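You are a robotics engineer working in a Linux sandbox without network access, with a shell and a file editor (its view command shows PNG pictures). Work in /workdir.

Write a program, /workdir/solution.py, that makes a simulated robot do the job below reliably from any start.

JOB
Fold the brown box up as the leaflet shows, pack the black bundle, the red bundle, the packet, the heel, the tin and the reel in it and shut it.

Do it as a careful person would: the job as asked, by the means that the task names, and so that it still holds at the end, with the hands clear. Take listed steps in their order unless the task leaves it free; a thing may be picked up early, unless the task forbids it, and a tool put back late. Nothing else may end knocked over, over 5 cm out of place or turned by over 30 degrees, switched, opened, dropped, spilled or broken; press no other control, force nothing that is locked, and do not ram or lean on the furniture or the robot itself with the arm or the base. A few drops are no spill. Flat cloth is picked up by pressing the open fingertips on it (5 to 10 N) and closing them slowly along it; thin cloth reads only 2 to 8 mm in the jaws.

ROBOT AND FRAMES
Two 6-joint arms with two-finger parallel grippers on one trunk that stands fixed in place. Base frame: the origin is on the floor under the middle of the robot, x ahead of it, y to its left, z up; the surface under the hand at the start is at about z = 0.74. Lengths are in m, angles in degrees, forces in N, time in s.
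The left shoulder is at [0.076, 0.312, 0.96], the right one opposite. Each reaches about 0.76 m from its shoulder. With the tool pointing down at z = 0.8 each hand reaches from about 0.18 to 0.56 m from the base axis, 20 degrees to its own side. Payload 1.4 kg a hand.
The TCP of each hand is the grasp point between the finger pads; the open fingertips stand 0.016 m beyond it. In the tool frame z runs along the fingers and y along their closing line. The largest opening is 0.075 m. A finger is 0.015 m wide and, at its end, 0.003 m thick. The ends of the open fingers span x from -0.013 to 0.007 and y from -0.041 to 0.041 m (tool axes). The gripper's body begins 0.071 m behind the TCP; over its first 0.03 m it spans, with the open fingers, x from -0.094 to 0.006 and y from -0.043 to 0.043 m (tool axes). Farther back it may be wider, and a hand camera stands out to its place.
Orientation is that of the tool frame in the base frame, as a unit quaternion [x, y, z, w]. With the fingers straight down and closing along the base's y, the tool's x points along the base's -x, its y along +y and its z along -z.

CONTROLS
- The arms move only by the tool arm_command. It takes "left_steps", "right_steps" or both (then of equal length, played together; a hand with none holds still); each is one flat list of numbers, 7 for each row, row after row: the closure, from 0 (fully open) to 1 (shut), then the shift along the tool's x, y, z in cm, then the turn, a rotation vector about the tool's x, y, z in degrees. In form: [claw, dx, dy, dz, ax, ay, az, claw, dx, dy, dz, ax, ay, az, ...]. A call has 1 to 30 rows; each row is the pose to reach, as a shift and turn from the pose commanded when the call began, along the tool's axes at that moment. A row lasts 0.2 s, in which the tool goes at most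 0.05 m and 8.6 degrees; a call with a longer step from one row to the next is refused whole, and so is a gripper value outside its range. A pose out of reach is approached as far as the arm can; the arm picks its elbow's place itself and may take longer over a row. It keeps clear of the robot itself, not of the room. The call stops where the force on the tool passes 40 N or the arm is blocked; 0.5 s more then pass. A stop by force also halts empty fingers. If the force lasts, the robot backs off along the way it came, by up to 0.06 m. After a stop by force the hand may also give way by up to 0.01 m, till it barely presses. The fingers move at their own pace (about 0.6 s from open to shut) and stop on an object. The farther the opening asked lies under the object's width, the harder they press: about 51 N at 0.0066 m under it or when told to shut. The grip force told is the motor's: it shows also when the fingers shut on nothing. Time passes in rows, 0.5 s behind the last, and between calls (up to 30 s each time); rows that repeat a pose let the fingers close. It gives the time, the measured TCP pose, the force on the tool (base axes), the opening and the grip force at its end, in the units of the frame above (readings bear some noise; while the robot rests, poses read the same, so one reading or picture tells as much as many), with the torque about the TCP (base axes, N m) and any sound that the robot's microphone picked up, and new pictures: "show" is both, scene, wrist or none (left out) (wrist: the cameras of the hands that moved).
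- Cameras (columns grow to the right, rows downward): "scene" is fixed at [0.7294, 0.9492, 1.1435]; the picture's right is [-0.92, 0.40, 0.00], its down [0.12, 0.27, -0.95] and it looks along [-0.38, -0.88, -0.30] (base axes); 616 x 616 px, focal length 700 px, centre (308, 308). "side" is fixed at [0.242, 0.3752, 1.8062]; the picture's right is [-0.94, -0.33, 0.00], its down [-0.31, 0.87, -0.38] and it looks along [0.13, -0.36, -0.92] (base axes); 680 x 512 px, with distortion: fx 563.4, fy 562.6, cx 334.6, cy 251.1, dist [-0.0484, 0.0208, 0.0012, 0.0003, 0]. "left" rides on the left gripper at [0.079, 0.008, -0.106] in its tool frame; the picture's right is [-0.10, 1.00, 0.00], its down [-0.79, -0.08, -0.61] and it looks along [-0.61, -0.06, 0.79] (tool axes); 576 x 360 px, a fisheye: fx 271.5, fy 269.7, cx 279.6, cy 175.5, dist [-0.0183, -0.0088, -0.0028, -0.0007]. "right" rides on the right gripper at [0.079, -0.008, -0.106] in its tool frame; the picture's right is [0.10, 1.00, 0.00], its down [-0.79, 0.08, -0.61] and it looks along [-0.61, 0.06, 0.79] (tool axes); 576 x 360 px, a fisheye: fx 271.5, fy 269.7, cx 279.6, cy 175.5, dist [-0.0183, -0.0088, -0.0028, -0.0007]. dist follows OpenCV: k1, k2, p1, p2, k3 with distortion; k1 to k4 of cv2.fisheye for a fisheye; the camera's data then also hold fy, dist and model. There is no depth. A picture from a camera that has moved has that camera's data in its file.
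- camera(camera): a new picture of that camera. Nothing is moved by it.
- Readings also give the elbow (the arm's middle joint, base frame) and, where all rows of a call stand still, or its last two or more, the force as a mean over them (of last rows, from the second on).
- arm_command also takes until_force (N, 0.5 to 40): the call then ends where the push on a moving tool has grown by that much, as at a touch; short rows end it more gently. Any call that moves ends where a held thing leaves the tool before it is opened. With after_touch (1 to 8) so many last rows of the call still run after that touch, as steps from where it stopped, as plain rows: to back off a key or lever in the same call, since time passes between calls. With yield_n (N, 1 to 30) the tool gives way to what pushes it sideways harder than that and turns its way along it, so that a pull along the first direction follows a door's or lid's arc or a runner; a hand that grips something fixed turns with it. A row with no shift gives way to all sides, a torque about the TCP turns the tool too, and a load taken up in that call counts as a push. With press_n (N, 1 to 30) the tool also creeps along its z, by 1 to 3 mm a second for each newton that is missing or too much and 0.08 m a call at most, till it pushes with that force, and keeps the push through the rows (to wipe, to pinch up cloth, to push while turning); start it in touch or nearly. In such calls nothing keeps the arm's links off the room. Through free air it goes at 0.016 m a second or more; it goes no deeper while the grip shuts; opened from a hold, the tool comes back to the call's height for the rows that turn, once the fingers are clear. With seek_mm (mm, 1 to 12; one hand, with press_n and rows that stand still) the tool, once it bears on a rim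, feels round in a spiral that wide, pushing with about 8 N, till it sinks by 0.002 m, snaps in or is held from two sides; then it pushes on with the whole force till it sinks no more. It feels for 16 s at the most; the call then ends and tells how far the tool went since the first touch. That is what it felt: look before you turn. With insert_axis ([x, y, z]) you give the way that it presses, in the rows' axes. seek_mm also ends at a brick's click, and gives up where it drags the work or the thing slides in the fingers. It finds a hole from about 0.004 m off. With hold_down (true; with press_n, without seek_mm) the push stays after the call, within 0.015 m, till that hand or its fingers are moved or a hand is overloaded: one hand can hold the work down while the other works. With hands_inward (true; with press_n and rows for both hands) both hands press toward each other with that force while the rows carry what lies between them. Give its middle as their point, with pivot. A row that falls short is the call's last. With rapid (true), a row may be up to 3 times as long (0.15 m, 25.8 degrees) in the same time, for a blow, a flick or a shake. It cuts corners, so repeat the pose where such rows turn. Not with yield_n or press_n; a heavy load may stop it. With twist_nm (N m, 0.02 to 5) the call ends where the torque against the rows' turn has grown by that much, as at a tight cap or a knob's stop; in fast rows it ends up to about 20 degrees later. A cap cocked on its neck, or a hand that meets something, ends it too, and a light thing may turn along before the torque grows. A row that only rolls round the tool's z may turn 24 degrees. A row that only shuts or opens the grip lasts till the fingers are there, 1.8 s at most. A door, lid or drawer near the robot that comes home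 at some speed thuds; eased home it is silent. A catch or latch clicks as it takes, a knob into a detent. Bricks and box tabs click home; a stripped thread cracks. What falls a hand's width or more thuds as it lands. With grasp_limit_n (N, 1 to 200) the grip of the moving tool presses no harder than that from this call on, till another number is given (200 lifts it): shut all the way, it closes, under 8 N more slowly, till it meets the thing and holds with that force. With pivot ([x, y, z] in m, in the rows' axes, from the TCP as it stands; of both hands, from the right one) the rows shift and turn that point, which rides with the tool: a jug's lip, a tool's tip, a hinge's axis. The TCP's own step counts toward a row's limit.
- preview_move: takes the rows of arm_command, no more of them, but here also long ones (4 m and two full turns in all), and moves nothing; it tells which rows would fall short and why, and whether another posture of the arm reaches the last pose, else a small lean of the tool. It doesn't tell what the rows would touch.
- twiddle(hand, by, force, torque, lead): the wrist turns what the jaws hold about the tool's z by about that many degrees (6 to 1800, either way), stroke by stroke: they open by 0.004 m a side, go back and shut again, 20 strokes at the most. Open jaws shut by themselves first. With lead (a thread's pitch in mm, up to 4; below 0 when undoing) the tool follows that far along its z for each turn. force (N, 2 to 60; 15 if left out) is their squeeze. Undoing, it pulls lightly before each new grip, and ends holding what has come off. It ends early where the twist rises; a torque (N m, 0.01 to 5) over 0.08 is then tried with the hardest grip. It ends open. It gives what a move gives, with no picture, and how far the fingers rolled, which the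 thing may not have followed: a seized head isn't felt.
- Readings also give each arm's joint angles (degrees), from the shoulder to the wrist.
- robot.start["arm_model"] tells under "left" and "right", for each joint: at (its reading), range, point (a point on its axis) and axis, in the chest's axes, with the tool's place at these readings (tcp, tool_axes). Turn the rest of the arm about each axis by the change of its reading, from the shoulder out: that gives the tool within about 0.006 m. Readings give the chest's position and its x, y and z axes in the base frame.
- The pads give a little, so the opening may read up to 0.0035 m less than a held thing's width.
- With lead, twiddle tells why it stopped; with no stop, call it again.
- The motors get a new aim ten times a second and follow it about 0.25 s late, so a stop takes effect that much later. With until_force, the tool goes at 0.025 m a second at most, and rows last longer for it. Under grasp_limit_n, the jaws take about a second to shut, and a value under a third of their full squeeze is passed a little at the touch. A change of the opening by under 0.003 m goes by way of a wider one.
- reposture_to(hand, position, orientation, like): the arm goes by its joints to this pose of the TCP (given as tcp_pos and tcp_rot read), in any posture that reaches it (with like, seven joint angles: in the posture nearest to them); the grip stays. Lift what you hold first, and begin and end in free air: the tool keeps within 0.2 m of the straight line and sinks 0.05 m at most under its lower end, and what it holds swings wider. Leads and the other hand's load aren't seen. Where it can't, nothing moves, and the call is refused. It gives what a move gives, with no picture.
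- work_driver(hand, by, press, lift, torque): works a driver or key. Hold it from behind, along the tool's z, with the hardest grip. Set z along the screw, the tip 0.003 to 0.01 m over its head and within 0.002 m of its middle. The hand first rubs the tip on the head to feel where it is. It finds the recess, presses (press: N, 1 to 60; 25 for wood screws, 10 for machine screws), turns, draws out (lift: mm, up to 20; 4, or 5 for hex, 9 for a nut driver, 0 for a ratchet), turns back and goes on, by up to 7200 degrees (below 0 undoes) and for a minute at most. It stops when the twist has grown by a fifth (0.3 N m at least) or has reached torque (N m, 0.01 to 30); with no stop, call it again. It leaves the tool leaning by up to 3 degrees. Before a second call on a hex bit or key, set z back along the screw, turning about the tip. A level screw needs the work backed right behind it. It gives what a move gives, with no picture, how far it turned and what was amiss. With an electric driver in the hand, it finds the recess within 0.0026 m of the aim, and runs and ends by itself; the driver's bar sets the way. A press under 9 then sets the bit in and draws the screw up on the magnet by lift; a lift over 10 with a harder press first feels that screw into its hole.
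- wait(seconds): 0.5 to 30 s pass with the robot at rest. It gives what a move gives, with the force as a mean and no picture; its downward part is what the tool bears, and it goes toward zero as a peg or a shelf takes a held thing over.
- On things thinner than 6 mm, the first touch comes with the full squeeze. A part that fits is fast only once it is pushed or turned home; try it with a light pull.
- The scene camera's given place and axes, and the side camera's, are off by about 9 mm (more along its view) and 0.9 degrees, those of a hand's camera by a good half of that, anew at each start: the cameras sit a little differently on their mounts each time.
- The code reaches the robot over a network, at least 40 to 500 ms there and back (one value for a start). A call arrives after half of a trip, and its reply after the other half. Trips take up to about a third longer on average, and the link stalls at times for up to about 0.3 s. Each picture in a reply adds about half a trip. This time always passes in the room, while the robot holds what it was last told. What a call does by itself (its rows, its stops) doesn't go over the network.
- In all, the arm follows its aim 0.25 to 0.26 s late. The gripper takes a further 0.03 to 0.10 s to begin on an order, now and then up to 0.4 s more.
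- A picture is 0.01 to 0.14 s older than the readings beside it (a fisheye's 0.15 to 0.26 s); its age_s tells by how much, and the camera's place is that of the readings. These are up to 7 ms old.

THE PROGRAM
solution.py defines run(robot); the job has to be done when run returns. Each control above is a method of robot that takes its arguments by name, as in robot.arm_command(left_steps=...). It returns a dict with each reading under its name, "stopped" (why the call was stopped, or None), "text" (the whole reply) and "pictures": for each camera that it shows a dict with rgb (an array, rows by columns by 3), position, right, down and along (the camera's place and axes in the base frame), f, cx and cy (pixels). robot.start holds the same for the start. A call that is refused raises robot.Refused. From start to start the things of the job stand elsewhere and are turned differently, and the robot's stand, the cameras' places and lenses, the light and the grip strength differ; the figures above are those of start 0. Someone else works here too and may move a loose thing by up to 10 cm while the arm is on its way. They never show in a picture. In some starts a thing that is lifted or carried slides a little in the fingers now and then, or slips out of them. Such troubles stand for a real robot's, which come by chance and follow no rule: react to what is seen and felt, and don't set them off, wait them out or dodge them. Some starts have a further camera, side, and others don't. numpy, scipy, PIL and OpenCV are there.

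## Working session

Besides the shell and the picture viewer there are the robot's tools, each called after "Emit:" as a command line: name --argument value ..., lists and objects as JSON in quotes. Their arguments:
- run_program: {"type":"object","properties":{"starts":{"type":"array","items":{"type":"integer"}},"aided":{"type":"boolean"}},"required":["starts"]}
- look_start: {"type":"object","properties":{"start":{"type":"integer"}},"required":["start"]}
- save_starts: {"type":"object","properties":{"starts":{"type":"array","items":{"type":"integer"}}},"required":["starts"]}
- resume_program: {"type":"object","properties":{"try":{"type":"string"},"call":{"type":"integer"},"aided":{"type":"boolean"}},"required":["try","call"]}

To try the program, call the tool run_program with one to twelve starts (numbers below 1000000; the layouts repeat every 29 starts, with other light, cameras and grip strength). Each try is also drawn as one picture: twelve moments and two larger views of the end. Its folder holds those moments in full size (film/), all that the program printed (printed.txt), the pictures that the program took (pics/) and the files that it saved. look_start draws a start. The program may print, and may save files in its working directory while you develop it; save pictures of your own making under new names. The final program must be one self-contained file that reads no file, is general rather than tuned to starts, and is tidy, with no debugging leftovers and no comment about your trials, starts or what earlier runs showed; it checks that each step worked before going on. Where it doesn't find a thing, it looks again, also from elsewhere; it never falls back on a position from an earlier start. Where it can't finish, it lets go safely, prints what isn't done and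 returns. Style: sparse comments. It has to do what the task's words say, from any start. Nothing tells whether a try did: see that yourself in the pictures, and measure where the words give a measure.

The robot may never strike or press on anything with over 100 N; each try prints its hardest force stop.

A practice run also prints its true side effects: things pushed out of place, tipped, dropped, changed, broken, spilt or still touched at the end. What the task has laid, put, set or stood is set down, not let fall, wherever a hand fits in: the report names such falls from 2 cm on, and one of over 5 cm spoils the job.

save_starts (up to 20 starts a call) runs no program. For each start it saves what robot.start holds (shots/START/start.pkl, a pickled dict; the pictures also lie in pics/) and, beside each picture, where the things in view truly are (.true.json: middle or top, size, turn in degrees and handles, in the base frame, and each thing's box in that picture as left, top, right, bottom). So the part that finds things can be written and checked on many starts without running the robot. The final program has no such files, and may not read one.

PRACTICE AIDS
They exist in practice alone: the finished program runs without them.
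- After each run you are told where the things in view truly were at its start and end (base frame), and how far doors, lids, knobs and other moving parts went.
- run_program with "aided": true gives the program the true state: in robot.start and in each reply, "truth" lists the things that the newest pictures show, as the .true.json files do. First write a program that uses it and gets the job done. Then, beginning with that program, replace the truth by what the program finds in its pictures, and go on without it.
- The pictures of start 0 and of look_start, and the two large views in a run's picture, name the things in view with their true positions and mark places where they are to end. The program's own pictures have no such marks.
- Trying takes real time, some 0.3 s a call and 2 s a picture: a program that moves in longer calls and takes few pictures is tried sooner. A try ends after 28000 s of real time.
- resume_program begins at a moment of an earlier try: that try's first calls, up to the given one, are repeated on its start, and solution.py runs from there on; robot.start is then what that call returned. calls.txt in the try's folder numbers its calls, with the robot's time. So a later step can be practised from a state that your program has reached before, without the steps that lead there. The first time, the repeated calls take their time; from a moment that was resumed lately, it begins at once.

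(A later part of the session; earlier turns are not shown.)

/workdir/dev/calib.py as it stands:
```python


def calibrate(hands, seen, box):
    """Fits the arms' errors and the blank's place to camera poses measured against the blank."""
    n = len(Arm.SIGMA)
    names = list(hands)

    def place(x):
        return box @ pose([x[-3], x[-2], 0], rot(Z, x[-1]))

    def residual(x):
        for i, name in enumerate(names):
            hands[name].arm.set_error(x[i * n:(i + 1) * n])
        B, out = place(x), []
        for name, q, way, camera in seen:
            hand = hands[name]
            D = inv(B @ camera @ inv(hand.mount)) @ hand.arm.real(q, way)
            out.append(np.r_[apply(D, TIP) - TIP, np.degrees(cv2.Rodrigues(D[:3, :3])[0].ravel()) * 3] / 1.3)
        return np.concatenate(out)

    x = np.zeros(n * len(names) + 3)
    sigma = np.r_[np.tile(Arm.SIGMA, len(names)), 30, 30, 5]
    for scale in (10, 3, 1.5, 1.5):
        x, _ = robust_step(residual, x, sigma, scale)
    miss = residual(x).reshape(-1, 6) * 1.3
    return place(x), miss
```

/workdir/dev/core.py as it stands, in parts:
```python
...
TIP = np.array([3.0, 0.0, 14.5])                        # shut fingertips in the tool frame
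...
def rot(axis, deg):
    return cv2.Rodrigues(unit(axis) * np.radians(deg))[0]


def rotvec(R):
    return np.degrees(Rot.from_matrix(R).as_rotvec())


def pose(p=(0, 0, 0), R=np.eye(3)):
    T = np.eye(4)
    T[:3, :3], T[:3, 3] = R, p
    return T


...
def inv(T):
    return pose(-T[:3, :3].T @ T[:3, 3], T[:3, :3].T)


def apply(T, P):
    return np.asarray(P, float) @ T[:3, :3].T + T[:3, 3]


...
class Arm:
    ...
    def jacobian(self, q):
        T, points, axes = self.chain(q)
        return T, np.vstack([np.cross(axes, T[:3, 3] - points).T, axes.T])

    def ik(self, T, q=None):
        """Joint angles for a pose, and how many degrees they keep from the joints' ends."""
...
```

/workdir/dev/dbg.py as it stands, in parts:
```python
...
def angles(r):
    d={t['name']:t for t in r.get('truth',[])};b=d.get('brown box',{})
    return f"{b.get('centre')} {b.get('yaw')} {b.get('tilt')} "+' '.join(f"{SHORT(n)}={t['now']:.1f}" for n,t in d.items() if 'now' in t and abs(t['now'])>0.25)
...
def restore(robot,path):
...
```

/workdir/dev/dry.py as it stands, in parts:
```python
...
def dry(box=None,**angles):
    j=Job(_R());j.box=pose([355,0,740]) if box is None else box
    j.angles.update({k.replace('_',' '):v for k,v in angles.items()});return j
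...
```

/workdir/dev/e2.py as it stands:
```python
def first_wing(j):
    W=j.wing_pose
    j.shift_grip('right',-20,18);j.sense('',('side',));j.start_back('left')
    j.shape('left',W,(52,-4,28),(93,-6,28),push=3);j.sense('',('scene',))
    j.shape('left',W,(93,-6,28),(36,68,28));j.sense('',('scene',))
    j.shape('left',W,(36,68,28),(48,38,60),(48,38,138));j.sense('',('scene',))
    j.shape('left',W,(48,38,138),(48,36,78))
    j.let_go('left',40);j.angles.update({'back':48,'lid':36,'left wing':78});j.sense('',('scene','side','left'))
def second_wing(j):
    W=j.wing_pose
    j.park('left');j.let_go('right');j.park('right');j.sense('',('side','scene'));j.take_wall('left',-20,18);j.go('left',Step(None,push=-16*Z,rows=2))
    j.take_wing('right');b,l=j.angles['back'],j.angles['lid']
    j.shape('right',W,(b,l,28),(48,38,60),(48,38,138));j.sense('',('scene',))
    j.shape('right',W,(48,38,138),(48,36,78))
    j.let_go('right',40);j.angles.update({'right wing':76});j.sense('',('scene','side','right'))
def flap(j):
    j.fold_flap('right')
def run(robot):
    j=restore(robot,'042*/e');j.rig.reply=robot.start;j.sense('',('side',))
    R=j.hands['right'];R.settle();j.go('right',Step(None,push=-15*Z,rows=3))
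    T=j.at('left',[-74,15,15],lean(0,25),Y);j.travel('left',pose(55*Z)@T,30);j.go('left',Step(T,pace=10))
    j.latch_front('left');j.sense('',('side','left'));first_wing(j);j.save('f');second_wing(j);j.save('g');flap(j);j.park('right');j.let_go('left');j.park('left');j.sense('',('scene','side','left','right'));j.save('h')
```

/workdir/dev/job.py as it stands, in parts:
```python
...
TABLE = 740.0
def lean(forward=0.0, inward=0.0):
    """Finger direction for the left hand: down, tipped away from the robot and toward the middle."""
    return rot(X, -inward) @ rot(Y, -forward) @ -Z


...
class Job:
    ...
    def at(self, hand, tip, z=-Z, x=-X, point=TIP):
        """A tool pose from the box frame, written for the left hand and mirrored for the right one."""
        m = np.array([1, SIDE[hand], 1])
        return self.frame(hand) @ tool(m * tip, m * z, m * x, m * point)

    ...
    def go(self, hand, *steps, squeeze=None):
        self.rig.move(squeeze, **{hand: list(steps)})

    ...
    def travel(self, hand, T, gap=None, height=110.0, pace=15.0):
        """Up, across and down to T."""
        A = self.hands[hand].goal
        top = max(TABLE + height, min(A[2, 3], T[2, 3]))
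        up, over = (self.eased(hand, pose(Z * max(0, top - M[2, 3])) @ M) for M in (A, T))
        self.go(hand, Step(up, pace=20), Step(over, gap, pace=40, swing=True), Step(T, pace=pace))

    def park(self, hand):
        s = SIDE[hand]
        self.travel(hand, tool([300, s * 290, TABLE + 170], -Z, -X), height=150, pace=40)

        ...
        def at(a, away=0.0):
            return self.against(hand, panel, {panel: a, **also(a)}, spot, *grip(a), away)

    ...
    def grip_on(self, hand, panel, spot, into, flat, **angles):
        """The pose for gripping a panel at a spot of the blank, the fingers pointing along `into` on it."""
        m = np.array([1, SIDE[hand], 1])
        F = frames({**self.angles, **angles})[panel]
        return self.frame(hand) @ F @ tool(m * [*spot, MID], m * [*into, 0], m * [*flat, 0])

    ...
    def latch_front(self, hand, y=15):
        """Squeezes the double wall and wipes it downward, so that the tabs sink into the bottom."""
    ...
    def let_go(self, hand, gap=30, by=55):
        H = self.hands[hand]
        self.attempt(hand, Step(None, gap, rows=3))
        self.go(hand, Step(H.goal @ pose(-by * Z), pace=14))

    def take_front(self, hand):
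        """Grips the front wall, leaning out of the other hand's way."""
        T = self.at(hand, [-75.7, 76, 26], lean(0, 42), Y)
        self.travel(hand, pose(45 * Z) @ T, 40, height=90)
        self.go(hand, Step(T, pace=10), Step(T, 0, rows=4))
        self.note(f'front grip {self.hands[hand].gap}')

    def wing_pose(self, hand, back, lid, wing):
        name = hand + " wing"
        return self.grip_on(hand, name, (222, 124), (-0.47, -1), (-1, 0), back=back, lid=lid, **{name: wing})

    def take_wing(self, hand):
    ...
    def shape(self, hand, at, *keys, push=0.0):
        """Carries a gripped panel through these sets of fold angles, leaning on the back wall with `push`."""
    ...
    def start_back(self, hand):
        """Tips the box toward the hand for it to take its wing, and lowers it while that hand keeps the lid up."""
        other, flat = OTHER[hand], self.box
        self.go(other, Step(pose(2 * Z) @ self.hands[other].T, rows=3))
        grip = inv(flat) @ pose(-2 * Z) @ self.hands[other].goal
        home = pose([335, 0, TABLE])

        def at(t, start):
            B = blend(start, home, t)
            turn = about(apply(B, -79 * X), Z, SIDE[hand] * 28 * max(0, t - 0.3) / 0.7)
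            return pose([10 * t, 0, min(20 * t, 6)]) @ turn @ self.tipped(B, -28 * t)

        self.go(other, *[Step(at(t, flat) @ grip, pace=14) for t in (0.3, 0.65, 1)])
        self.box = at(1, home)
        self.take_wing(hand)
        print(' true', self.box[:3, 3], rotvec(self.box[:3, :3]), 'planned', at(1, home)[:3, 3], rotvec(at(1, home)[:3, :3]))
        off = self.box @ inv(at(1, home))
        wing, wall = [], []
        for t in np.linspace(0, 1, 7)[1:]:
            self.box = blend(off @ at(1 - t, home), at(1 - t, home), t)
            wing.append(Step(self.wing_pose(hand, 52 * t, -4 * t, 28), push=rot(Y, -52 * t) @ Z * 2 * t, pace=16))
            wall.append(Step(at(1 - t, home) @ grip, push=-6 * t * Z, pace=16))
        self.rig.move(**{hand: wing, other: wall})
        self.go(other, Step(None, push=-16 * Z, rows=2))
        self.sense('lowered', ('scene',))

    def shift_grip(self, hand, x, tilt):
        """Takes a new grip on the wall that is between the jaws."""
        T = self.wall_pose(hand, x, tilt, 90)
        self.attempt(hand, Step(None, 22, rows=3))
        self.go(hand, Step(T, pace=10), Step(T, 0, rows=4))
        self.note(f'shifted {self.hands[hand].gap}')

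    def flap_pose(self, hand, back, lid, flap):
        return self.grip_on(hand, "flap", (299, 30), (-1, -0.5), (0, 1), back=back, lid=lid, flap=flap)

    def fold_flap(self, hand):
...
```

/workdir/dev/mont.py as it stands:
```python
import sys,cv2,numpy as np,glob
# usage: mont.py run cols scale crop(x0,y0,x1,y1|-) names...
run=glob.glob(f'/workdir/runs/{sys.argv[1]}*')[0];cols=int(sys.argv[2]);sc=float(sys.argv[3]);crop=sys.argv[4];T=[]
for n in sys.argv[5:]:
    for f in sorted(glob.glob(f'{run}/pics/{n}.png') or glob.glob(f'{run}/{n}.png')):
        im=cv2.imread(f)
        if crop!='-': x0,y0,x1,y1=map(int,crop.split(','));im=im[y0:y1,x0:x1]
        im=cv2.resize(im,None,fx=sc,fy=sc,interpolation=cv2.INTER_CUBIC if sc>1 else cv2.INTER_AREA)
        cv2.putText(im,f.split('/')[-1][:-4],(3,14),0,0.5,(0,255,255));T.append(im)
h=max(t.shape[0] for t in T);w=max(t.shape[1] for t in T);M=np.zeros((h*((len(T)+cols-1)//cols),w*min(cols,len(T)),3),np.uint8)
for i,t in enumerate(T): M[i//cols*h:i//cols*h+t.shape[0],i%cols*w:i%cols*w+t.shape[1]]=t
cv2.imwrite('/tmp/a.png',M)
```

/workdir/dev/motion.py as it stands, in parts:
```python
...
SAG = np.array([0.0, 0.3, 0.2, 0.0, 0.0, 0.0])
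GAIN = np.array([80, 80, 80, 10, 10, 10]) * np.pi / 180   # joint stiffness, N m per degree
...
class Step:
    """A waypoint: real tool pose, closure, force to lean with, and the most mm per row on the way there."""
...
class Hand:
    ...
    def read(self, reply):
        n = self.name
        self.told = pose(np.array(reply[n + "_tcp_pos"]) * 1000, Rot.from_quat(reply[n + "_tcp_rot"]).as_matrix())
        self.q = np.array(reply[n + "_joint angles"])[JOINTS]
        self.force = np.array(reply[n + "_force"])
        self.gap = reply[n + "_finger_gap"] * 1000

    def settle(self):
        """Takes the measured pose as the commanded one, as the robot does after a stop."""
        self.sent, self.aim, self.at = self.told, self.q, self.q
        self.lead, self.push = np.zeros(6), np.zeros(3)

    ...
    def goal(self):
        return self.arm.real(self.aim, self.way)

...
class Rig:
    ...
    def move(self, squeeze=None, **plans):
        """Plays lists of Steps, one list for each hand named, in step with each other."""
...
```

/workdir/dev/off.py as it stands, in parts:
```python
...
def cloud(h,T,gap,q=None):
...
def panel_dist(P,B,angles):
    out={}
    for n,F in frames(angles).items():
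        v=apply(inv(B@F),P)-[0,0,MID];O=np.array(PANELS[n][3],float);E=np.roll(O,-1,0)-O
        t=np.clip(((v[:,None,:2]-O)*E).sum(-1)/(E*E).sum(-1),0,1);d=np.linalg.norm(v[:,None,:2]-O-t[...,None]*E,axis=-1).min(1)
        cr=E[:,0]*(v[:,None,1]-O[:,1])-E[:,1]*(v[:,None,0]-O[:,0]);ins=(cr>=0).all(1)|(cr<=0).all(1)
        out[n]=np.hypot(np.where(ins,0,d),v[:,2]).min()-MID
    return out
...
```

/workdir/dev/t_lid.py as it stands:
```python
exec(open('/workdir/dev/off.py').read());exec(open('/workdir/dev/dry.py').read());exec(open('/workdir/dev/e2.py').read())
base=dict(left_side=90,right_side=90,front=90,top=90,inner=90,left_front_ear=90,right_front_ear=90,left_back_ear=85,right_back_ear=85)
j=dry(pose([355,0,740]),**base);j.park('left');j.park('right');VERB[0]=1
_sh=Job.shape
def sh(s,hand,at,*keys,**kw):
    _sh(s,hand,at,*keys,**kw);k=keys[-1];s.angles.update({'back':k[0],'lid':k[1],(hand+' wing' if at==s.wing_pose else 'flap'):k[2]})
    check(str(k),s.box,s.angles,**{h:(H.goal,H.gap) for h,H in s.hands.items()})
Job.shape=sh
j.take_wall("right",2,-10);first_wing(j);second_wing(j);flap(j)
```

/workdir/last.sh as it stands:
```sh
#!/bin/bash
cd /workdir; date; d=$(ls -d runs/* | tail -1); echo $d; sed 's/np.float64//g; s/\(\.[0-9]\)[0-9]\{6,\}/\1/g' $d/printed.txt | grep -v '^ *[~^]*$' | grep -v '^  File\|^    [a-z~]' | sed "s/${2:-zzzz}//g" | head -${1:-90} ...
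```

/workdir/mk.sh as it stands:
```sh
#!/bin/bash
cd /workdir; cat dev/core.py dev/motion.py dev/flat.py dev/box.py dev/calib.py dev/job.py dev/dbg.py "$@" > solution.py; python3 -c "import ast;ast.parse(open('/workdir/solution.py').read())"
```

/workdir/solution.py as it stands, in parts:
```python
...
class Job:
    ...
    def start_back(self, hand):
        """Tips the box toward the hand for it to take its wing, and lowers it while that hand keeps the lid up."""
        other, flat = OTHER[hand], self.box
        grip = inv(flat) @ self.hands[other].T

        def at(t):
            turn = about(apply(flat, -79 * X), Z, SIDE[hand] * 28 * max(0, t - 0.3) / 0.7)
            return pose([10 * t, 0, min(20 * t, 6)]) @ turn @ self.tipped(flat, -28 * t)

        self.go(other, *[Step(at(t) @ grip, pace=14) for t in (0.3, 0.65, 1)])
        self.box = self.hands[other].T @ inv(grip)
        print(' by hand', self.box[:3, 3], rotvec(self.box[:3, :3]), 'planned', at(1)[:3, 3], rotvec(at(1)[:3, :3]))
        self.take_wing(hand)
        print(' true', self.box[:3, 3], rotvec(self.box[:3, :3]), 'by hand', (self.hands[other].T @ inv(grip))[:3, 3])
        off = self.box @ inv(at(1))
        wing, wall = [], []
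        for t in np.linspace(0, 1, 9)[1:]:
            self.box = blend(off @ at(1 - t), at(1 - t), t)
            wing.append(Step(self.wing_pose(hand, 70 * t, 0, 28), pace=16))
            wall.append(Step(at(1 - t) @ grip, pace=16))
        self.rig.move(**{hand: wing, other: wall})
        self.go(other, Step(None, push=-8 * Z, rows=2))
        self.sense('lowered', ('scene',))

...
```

View /tmp/a.png

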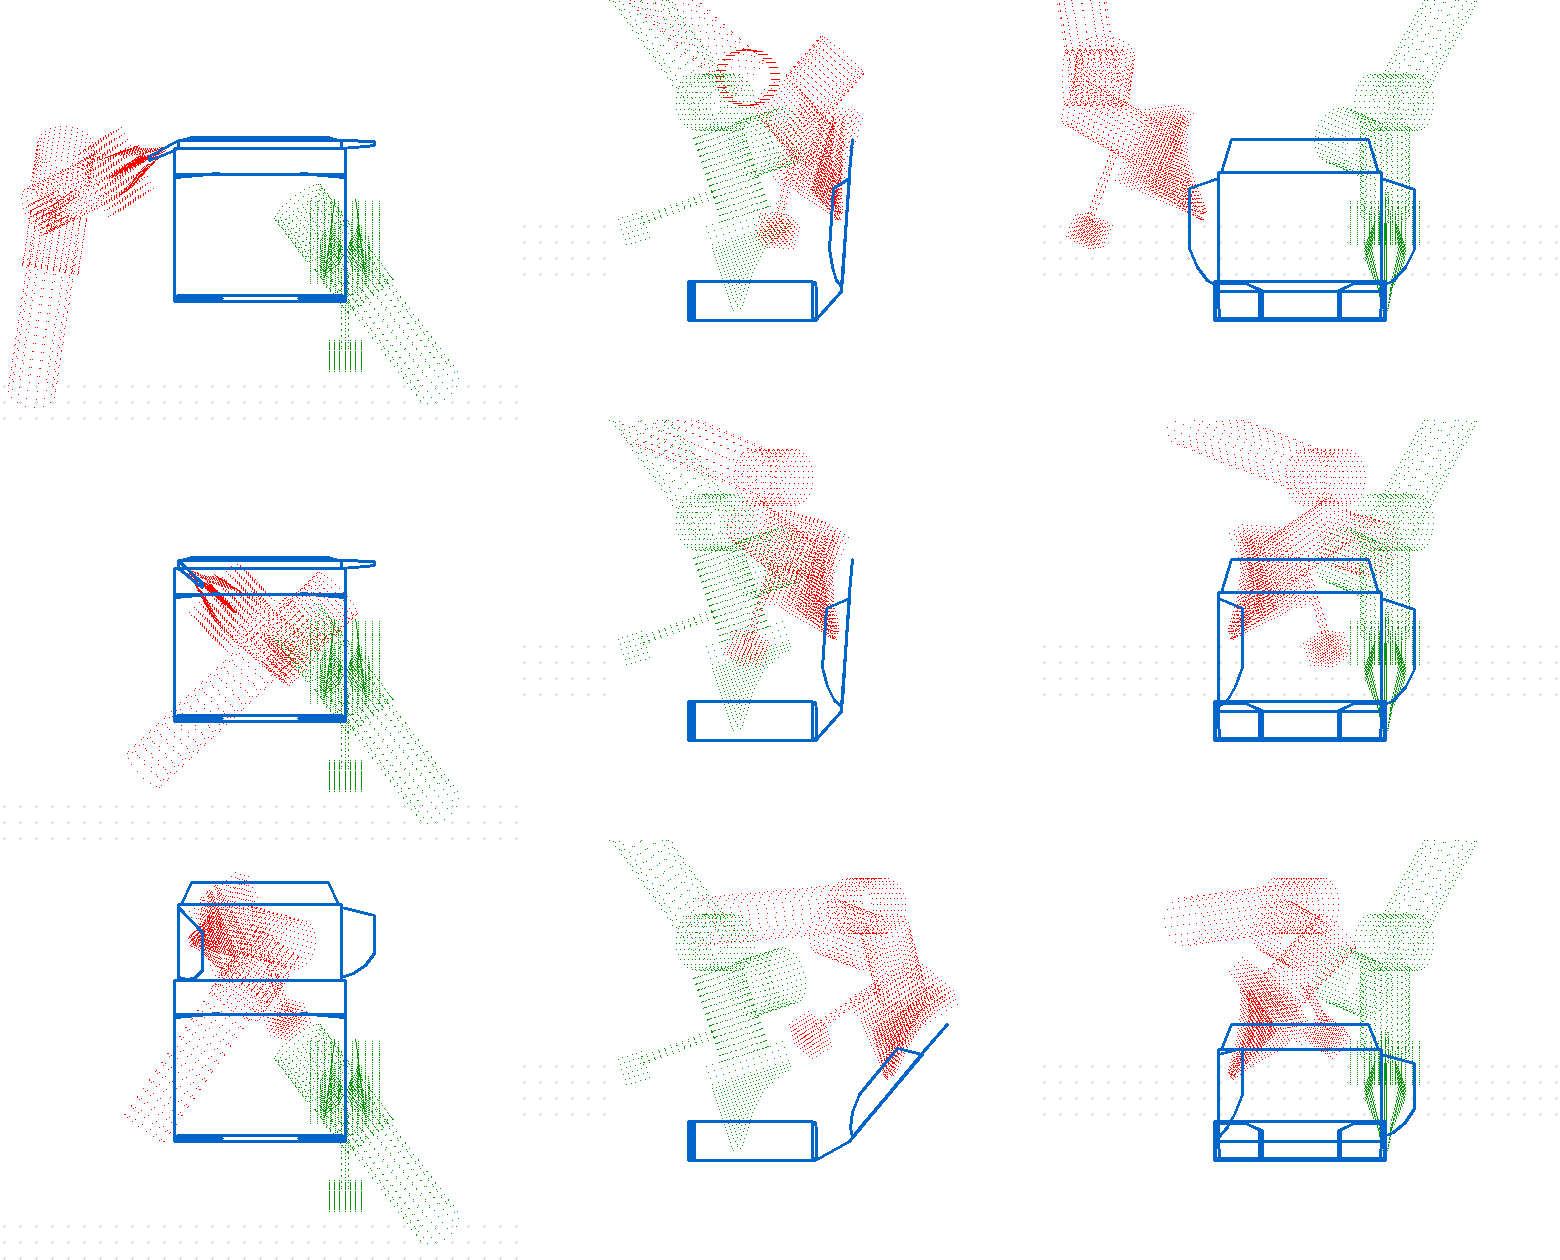

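```bash
cd /workdir && python3 - <<'E'
s=open('dev/job.py').read()
a=s.index('    def shift_grip(self');b=s.index('    def flap_pose')
s=s[:a]+s[b:]
s=s.replace("""        self.go(other, Step(pose(2 * Z) @ self.hands[other].T, rows=3))
        grip = inv(flat) @ pose(-2 * Z) @ self.hands[other].goal
        home = pose([335, 0, TABLE])""","""        grip = inv(flat) @ self.hands[other].T
        home = pose([355, 0, TABLE])""")
s=s.replace("self.wing_pose(hand, 52 * t, -4 * t, 28), push=rot(Y, -52 * t) @ Z * 2 * t","self.wing_pose(hand, 70 * t, -10 * t, 28), push=rot(Y, -70 * t) @ Z * 3 * t ** 0.5")
s=s.replace("push=-6 * t * Z, pace=16))\n        self.rig.move(**{hand: wing, other: wall})\n        self.go(other, Step(None, push=-16 * Z, rows=2))","push=-12 * t * t * Z, pace=16))\n        self.rig.move(**{hand: wing, other: wall})\n        self.go(other, Step(None, push=-18 * Z, rows=2))")
open('dev/job.py','w').write(s)
open('dev/e2.py','w').write('''def first_wing(j):
    W=j.wing_pose
    j.take_front('left');j.let_go('right');j.sense('',('side',))
    j.start_back('right')
    j.shape('right',W,(70,-10,28),(97,-12,28),push=3.5);j.sense('',('scene',))
    j.shape('right',W,(97,-12,28),(36,68,28));j.sense('',('scene',))
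    j.shape('right',W,(36,68,28),(48,38,60),(48,38,138));j.sense('',('scene',))
    j.shape('right',W,(48,38,138),(48,36,78))
    j.let_go('right',40);j.angles.update({'back':48,'lid':36,'right wing':78});j.sense('',('scene','side','right'))
def second_wing(j):
    W=j.wing_pose
    j.park('right');j.let_go('left',40);j.park('left');j.sense('',('side','scene'));j.take_front('right');j.go('right',Step(None, push=-12 * Z, rows=2))
    j.take_wing('left');b,l=j.angles['back'],j.angles['lid']
    j.shape('left',W,(b,l,28),(48,38,60),(48,38,138));j.sense('',('scene',))
    j.shape('left',W,(48,38,138),(48,36,78))
    j.let_go('left',40);j.angles.update({'left wing':76});j.sense('',('scene','side','left'))
def flap(j):
    j.fold_flap('left')
def run(robot):
    j=restore(robot,'042*/e');j.rig.reply=robot.start;j.sense('',('side',))
    R=j.hands['right'];R.settle();j.go('right',Step(None,push=-15*Z,rows=3))
    T=j.at('left',[-74,15,15],lean(0,25),Y);j.travel('left',pose(55*Z)@T,30);j.go('left',Step(T,pace=10))
    j.latch_front('left');j.sense('',('side','left'));first_wing(j);j.save('f');second_wing(j);j.save('g');flap(j);j.park('left');j.sense('',('scene','side','left','right'));j.save('h')
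''')
E
python3 dev/t_lid.py; ./mk.sh dev/e2.py
```

```text
   travel<park ['left'] lroom=8
 wall grip 2 [  2.  106.5  16. ] [   2.  -106.5   16. ]
   start_back<first_wing ['left'] lcam-table=36
 true [347.6 -32.7 783.1] [ -6.8 -27.4 -27.4] planned [347.6 -32.7 783.1] [ -6.8 -27.4 -27.4]
(97, -12, 28) | L room 29 tip-front -1 tip-top -1 tip-inner -1 tip-Lfear -1 finger-front 1 finger-top -1 finger-inner 1 finger-Lside 1 finger-Lfear -1 | R room 41 tip-Rwing -1 finger-Rwing -1 | apart 206
(36, 68, 28) | L room 29 tip-front -1 tip-top -1 tip-inner -1 tip-Lfear -1 finger-front 1 finger-top -1 finger-inner 1 finger-Lside 1 finger-Lfear -1 | R room 28 tip-Rwing -1 finger-Rwing -1 | apart 210
   shape<sh<first_wing ['right'] apart=29
(48, 38, 138) | L room 29 tip-front -1 tip-top -1 tip-inner -1 tip-Lfear -1 finger-front 1 finger-top -1 finger-inner 1 finger-Lside 1 finger-Lfear -1 | R room 17 tip-Rwing -1 finger-Rwing -1 | apart 29
   shape<sh<first_wing ['right'] apart=34
(48, 36, 78) | L room 29 tip-front -1 tip-top -1 tip-inner -1 tip-Lfear -1 finger-front 1 finger-top -1 finger-inner 1 finger-Lside 1 finger-Lfear -1 | R room 38 tip-Rwing -1 finger-Rwing -1 | apart 153
   shape<sh<second_wing ['left'] apart=27
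(48, 38, 138) | L room 17 tip-Lwing -1 finger-Lwing -1 | R room 29 tip-front -1 tip-top -1 tip-inner -1 tip-Rfear -1 finger-front 1 finger-top -1 finger-inner 1 finger-Rside 1 finger-Rfear -1 | apart 29
   shape<sh<second_wing ['left'] apart=34
(48, 36, 78) | L room 38 tip-Lwing -1 finger-Lwing -1 | R room 29 tip-front -1 tip-top -1 tip-inner -1 tip-Rfear -1 finger-front 1 finger-top -1 finger-inner 1 finger-Rside 1 finger-Rfear -1 | apart 153
(25, 12, 136) | L room 14 tip-flap -1 finger-flap 0 | R room 29 tip-front -1 tip-top -1 tip-inner -1 tip-Rfear -1 finger-front 1 finger-top -1 finger-inner 1 finger-Rside 1 finger-Rfear -1 | apart 113
(36, 24, 78) | L room 50 tip-flap -1 finger-flap 0 | R room 29 tip-front -1 tip-top -1 tip-inner -1 tip-Rfear -1 finger-front 1 finger-top -1 finger-inner 1 finger-Rside 1 finger-Rfear -1 | apart 95
```

Emit:
resume_program --try "runs/042_start10" --call 142 --aided true

```text
start 10: the program crashed; ended at 330 s after 30 calls; force stops 0; side effects: fb box front is still touched; fb box inner is still touched; fb box right dust is still touched; picture: runs/053_start10/film.png
truly, at the start (base frame, m): brown box middle [0.392, 0.04, 0.741], turned -90.0 degrees; black bundle middle [0.257, 0.29, 0.75], turned 21.0 degrees; brown box inside top [0.393, 0.04, 0.743], turned -90.0 degrees; red bundle middle [0.434, -0.251, 0.75], turned -116.0 degrees; packet middle [0.478, 0.25, 0.751], turned 163.0 degrees; heel middle [0.68, -0.226, 0.751], turned 73.0 degrees; tin middle [0.585, -0.205, 0.75], turned -2.0 degrees; reel middle [0.565, 0.24, 0.755], turned 147.0 degrees; yellow duster middle [0.373, -0.577, 0.74]; pink sock middle [0.64, -0.682, 0.743]; brown box left front ear middle [0.287, 0.172,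 0.741], turned to -0.0 degrees (shut 90.0, open 0.0); brown box left side middle [0.392, 0.171, 0.741], turned to 0.0 degrees (shut 90.0, open 0.0)
truly, at the end (base frame, m): brown box middle [0.337, -0.017, 0.751], turned -98.0 degrees; black bundle middle [0.257, 0.29, 0.75], turned 21.0 degrees; brown box inside top [0.339, -0.017, 0.753], turned -98.0 degrees; red bundle middle [0.434, -0.251, 0.75], turned -116.0 degrees; packet middle [0.478, 0.25, 0.751], turned 163.0 degrees; heel middle [0.68, -0.226, 0.751], turned 73.0 degrees; tin middle [0.585, -0.205, 0.75], turned -2.0 degrees; reel middle [0.565, 0.24, 0.755], turned 147.0 degrees; brown box left front ear middle [0.273, 0.072, 0.769], turned to 89.6 degrees (shut 90.0, open 0.0); brown box right lid wing middle [0.382, -0.133, 0.879], turned to 28.4 degrees (shut 90.0, open 0.0); brown box inner wall middle [0.265, -0.005, 0.777], turned to 101.8 degrees (shut 90.0, open 0.0); brown box wall top middle [0.262, -0.002, 0.8], turned to 78.6 degrees (shut 90.0, open 0.0); brown box front wall middle [0.259, -0.004, 0.775], turned to 89.7 degrees (shut 90.0, open 0.0); brown box left side middle [0.353, 0.091, 0.767], turned to 88.7 degrees (shut 90.0, open 0.0); brown box right side middle [0.322, -0.121, 0.785], turned to 88.7 degrees (shut 90.0, open 0.0); brown box right back ear middle [0.402, -0.104, 0.784], turned to 87.9 degrees (shut 90.0, open 0.0)
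truly, parts that move: brown box left front ear turns from 90 (shut) to 0 (open) degrees: -0 at the start, -0 to 90 on the way, 89.6 at the end; brown box left side turns from 90 (shut) to 0 (open) degrees: 0 at the start, 0 to 88.9 on the way, 88.7 at the end; brown box right side turns from 90 (shut) to 0 (open) degrees: 91.2 at the start, 88.7 to 91.3 on the way, 88.7 at the end; brown box right back ear turns from 90 (shut) to 0 (open) degrees: 87 at the start, 79.9 to 89.9 on the way, 87.9 at the end; brown box inner wall turns from 90 (shut) to 0 (open) degrees: 107.3 at the start, 98.1 to 110.6 on the way, 101.8 at the end; brown box wall top turns from 90 (shut) to 0 (open) degrees: 70 at the start, 69.5 to 81.6 on the way, 78.6 at the end; brown box front wall turns from 90 (shut) to 0 (open) degrees: 89.7 at the start, 89.5 to 90.5 on the way, 89.7 at the end; brown box back wall turns from 90 (shut) to 0 (open) degrees: 0.3 at the start, -0.7 to 0.5 on the way, -0.7 at the end
6
   OFF 161 left 12 mm 6.2 deg [ 27.9  19.6 147.3 -15.5  49.3 -85.8] [-0.2  0.6  3.7]
#164 before wing back~-2 [0.355, -0.026, 0.778] -118.0 27 Lfear=89.6 innerwall=99.7 fwall=89.6 walltop=80.8 Lside=88.9 Lbear=78.6 lid=-1.0
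#165 wing grip 2.0 [0.354, -0.028, 0.779] -118.0 27 Lfear=89.6 Rlwing=27.0 innerwall=99.7 fwall=89.6 walltop=80.8 Lside=88.8 lid=-3.2
 true [355.6 -26.3 776.7] [ -5.9 -26.6 -27.1] planned [347.6 -32.7 783.1] [ -6.8 -27.4 -27.4]
#168 lowered back~14 [0.346, -0.012, 0.752] -94.0 5 Lfear=90.0 Rlwing=25.0 innerwall=100.2 walltop=80.3 fwall=90.5 Lside=88.7 Rbear=80.2 lid=37.6
#169 (97, -12, 28) [0.334, -0.018, 0.756] -100.0 6 Lfear=90.0 Rlwing=24.2 innerwall=101.7 walltop=78.7 fwall=90.5 Lside=88.7 Rbear=87.7 lid=21.9
#170  back~63 [0.334, -0.018, 0.756] -100.0 6 Lfear=90.0 Rlwing=24.2 innerwall=101.7 walltop=78.7 fwall=90.5 Lside=88.7 Rbear=87.7 lid=21.9
#171 (36, 68, 28) [0.337, -0.017, 0.752] -98.0 5 Lfear=89.6 Rlwing=28.3 innerwall=101.8 walltop=78.6 fwall=89.7 Lside=88.7 Rside=88.7 Rbear=87.9
#172  [0.337, -0.017, 0.752] -98.0 5 Lfear=89.6 Rlwing=28.3 innerwall=101.8 walltop=78.6 fwall=89.7 Lside=88.7 Rside=88.7 Rbear=87.9
Traceback (most recent call last):
  File "solution.py", line 1073, in run
    j.latch_front('left');j.sense('',('side','left'));first_wing(j);j.save('f');second_wing(j);j.save('g');flap(j);j.park('left');j.sense('',('scene','side','left','right'));j.save('h')
                                                      ~~~~~~~~~~^^^
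  File "solution.py", line 1057, in first_wing
    j.shape('right',W,(36,68,28),(48,38,60),(48,38,138));j.sense('',('scene',))
    ~~~~~~~^^^^^^^^^^^^^^^^^^^^^^^^^^^^^^^^^^^^^^^^^^^^^
  File "solution.py", line 912, in shape
    self.go(hand, *steps)
    ~~~~~~~^^^^^^^^^^^^^^
  File "solution.py", line 599, in go
    self.rig.move(squeeze, **{hand: list(steps)})
    ~~~~~~~~~~~~~^^^^^^^^^^^^^^^^^^^^^^^^^^^^^^^^
  File "solution.py", line 373, in move
    tracks[n] += self.hands[n].rows(plan[i])
                 ~~~~~~~~~~~~~~~~~~^^^^^^^^^
  File "solution.py", line 330, in rows
    raise Failed(f"the {self.name} arm cannot reach {B[:3, 3].round()} {q.round()} {room}")
<run_path>.Failed: the right arm cannot reach [411. -92. 907.] [ 48.  47.  72.  95. 153. 123.] -6.775203749055748
```

```bash
cd /workdir && ./last.sh 90 ' \([LR]side\|[LR]bear\|[LR]fear\|fwall\|innerwall\)=[0-9.]*'
```

```text
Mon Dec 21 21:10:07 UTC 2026
runs/053_start10
restore mismatch left [-1.8 -3.8  3.8 -3.6 -5.  -0.3] ((7.3), (6.2))
#143  [0.36, -0.011, 0.741] -94.0 0 walltop=70.0 bwall=0.3
#147 closed 8.5 [-75.5  14.8  12.7] [ 2.8 -4.5 -0.4] [0.36, -0.011, 0.742] -94.0 0 walltop=69.5 bwall=0.4
#148 wipe 10 gap 9.3 [-77.6  16.2  10.2] [ 1.8 -1.  10.2] 13.1 [0.36, -0.011, 0.741] -94.0 0 walltop=70.7 bwall=0.4
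   SOUND 149 heard: click, click
#149 wipe 18 gap 9.4 [-79.9  18.8   2.7] [ 1.4 -1.9 13.4] 11.0 [0.36, -0.011, 0.741] -94.0 0 walltop=81.2 bwall=0.3
#150 loose gap 17.2 [-75.5  13.4  11. ] [-0.4 -0.3 -1.9] 0.1 [0.36, -0.011, 0.741] -94.0 0 walltop=81.0 bwall=0.4
#152 open [0.36, -0.011, 0.741] -94.0 0 walltop=81.0 bwall=0.4
#153 rolled [0.36, -0.011, 0.741] -94.0 0 walltop=81.0 bwall=0.4
#155  [0.36, -0.011, 0.741] -94.0 0 walltop=81.0 bwall=0.4
#157 front grip 9.1 [0.36, -0.011, 0.742] -94.0 0 walltop=81.6 bwall=0.4
#160  [0.36, -0.013, 0.742] -95.0 0 walltop=81.6
   OFF 161 left 12 mm 6.2 deg [ 27.9  19.6 147.3 -15.5  49.3 -85.8] [-0.2  0.6  3.7]
#164 before wing back~-2 [0.355, -0.026, 0.778] -118.0 27 walltop=80.8 lid=-1.0
#165 wing grip 2.0 [0.354, -0.028, 0.779] -118.0 27 Rlwing=27.0 walltop=80.8 lid=-3.2
 true [355.6 -26.3 776.7] [ -5.9 -26.6 -27.1] planned [347.6 -32.7 783.1] [ -6.8 -27.4 -27.4]
#168 lowered back~14 [0.346, -0.012, 0.752] -94.0 5 Rlwing=25.0 walltop=80.3 lid=37.6
#169 (97, -12, 28) [0.334, -0.018, 0.756] -100.0 6 Rlwing=24.2 walltop=78.7 lid=21.9
#170  back~63 [0.334, -0.018, 0.756] -100.0 6 Rlwing=24.2 walltop=78.7 lid=21.9
#171 (36, 68, 28) [0.337, -0.017, 0.752] -98.0 5 Rlwing=28.3 walltop=78.6
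#172  [0.337, -0.017, 0.752] -98.0 5 Rlwing=28.3 walltop=78.6
Traceback (most recent call last):
<run_path>.Failed: the right arm cannot reach [411. -92. 907.] [ 48.  47.  72.  95. 153. 123.] -6.7
```

```bash
cd /workdir && ls runs/053*/pics | grep png | tr '\n' ' '; python3 dev/mont.py 053 2 2.6 130,120,450,400 '20*_scene' '21*_scene'
```

```text
179_scene.png 180_side.png 192_side.png 193_left.png 198_side.png 201_scene.png 202_right.png 206_scene.png 208_scene.png 210_scene.png 
```

View /tmp/a.png

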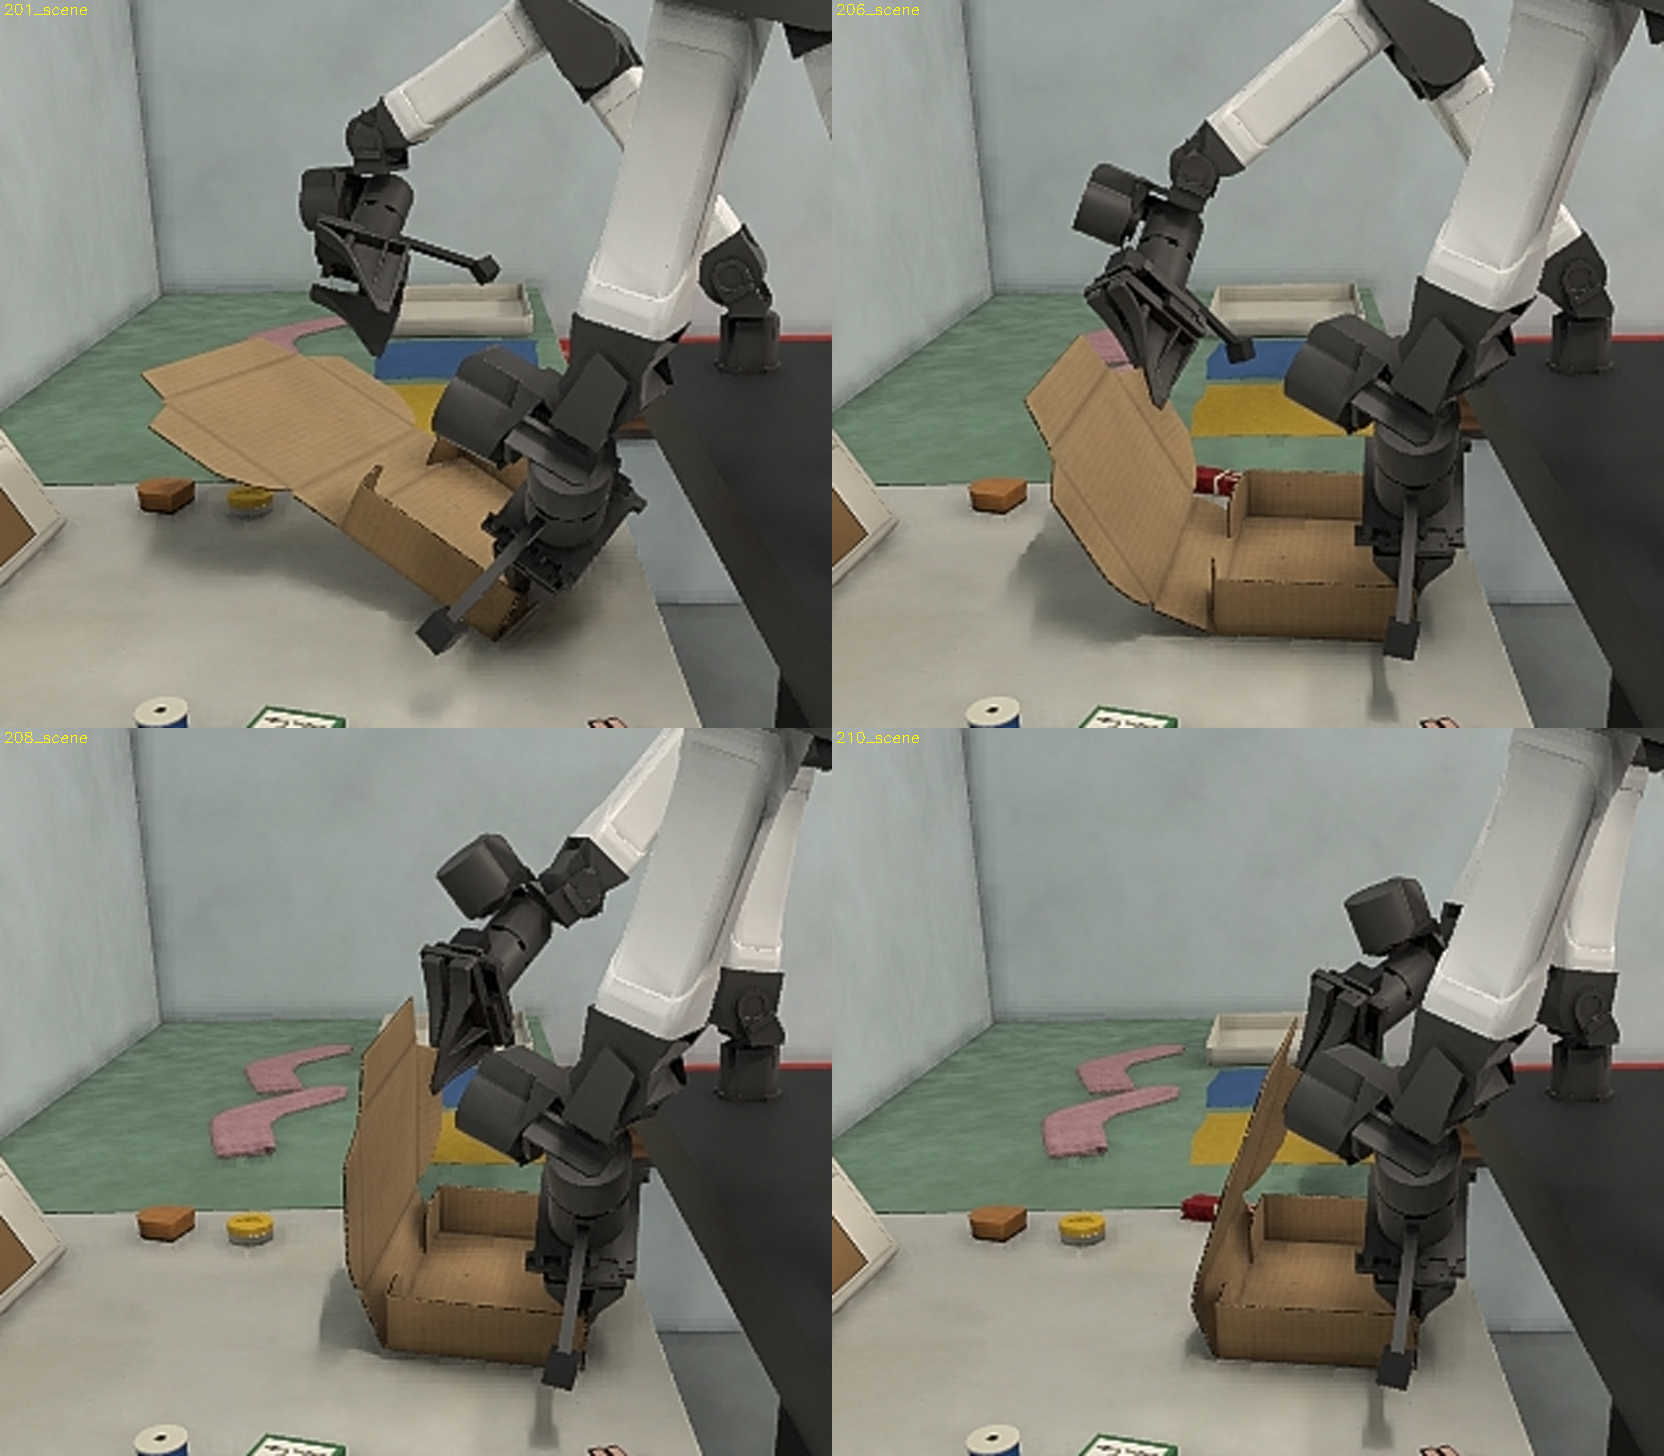

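```bash
cd /workdir && cat > /tmp/v.py <<'E'
exec(open('/workdir/dev/off.py').read());exec(open('/workdir/dev/dry.py').read())
base=dict(left_side=90,right_side=90,front=90,top=90,inner=90,left_front_ear=90,right_front_ear=90,left_back_ear=85,right_back_ear=85)
import itertools
res=[]
for bx,by,yaw in itertools.product((335,365),(0,25),(0,12)):
  j=dry(pose([bx,by,740],rot(Z,yaw)),**base)
  Tp=j.at('right',[-15,45,3],lean(22,30),rot(Z,-40)@-X)
  Cp=cloud('right',Tp,0)[0];tree=cKDTree(np.concatenate(list(Cp.values())))
  for cone,spot in ((25,(222,124)),(45,(238,126)),(60,(246,127)),(75,(246,128))):
    for b,l in ((40,30),(48,38),(55,45),(60,55)):
      room=99;ap=999;cl=99;q=None
      for w in (20,60,100,125,140):
        T=j.grip_on('left','left wing',spot,(-np.sin(np.radians(cone)),-np.cos(np.radians(cone))),(-np.cos(np.radians(cone)),np.sin(np.radians(cone))),back=b,lid=l,**{'left wing':w})
        C,q,r=cloud('left',T,2,q);room=min(room,r)
        if r<0: break
        P=np.concatenate(list(C.values()));ap=min(ap,tree.query(P[::3])[0].min())
        if w==140:
            d=panel_dist(P[::2],j.box,{**j.angles,'back':b,'lid':l,'left wing':w});cl=min(v for k,v in d.items() if k!='left wing')
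      if room>0: res.append((min(room*2,ap),room,ap,cl,bx,by,yaw,cone,b,l))
for r in sorted(res)[::-1][:40]: print(np.round(r))
E
time python3 /tmp/v.py
```

```text
[ 36.  18.  39.   2. 365.  25.  12.  75.  60.  55.]
[ 33.  31.  33.   2. 365.   0.   0.  75.  60.  55.]
[ 31.  35.  31.   2. 365.  25.   0.  75.  60.  55.]
[ 31.  28.  31.   2. 335.   0.   0.  75.  60.  55.]
[ 31.  15.  35.   2. 335.  25.  12.  75.  48.  38.]
[ 28.  14.  41.   2. 365.   0.  12.  75.  60.  55.]
[ 28.  32.  28.   2. 335.  25.   0.  75.  60.  55.]
[ 28.  14.  40.   2. 335.  25.   0.  75.  48.  38.]
[ 28.  14.  37.   2. 335.  25.  12.  75.  60.  55.]
[ 26.  13.  35.   2. 335.   0.  12.  75.  48.  38.]
[ 23.  23.  23.   2. 365.   0.  12.  75.  55.  45.]
[ 23.  11.  35.   2. 365.  25.  12.  75.  48.  38.]
[ 22.  11.  38.   2. 335.   0.   0.  75.  48.  38.]
[ 20.  10.  40.   2. 335.   0.  12.  75.  60.  55.]
[ 20.  27.  20.   6. 365.  25.   0.  60.  60.  55.]
[ 20.  22.  20.   6. 365.   0.   0.  60.  60.  55.]
[ 20.  21.  20.   6. 335.  25.   0.  60.  60.  55.]
[ 20.  17.  20.   6. 335.   0.   0.  60.  60.  55.]
[ 19.  20.  19.   2. 335.   0.  12.  75.  55.  45.]
[ 18.  26.  18.   2. 365.  25.  12.  75.  55.  45.]
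[ 17.   9.  38.   2. 365.  25.   0.  75.  48.  38.]
[ 17.   9.  35.   2. 365.   0.  12.  75.  48.  38.]
[ 15.  24.  15.   2. 335.  25.  12.  75.  55.  45.]
[ 10.   5.  37.   2. 365.   0.   0.  75.  48.  38.]
[  9.   5.  20.   6. 365.  25.  12.  60.  60.  55.]
[  7.  14.   7.   6. 365.   0.  12.  60.  55.  45.]
[  6.  10.   6.   6. 335.   0.  12.  60.  55.  45.]
[  6.  17.   6.   6. 365.  25.  12.  60.  55.  45.]
[  5.   3.   5.  10. 365.   0.  12.  45.  48.  38.]
[  5.   5.   5.  10. 335.   0.  12.  45.  48.  38.]
[  4.   9.   4.  10. 365.  25.  12.  45.  48.  38.]
[  4.  10.   4.  10. 335.  25.  12.  45.  48.  38.]
[  4.  32.   4.   2. 365.   0.   0.  75.  55.  45.]
[  4.  33.   4.   2. 335.   0.   0.  75.  55.  45.]
[  4.  25.   4.  10. 365.  25.   0.  45.  55.  45.]
[  4.  21.   4.  10. 365.   0.   0.  45.  55.  45.]
[  4.  20.   4.  10. 335.  25.   0.  45.  55.  45.]
[  4.  16.   4.  10. 335.   0.   0.  45.  55.  45.]
[  3.  34.   3.   2. 365.  25.   0.  75.  55.  45.]
[  3.  20.   3.  10. 335.  25.   0.  45.  48.  38.]
real	0m14.781s
user	0m13.030s
sys	0m0.375s
```

```bash
cd /workdir && python3 - <<'E'
s=open('dev/e2.py').read()
s=s.replace("j.sense('',('scene',))","peek(j)")
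s='''def peek(j,cams=('scene',)):
    B=j.box;j.sense('',cams);j.box=B
    for h,H in j.hands.items():
        J=H.arm.jacobian(H.q)[1].copy();J[:3]/=1000
        tau=(H.arm.ik(H.sent,H.q)[0]-H.q+SAG)*GAIN
        print('     ',h,'off',H.tip-apply(H.goal,TIP),rotvec(H.T[:3,:3]@H.goal[:3,:3].T),'F',H.force,'tau',tau.round(2))
'''+s
s=s.replace("    j.shape('right',W,(70,-10,28),(97,-12,28),push=3.5);peek(j)","    j.box=pose([355,0,740]);peek(j);j.shape('right',W,(70,-10,28),(103,-18,28),push=5);peek(j)")
s=s.replace("(97,-12,28),(36,68,28)","(103,-18,28),(36,68,28)")
s=s.replace("j.take_wing('left');b,l=j.angles['back'],j.angles['lid']","j.take_wing('left');b,l=j.angles['back'],j.angles['lid'];j.box=pose([355,0,740])")
open('dev/e2.py','w').write(s)
E
./mk.sh dev/e2.py
```

```text
(no output)
```

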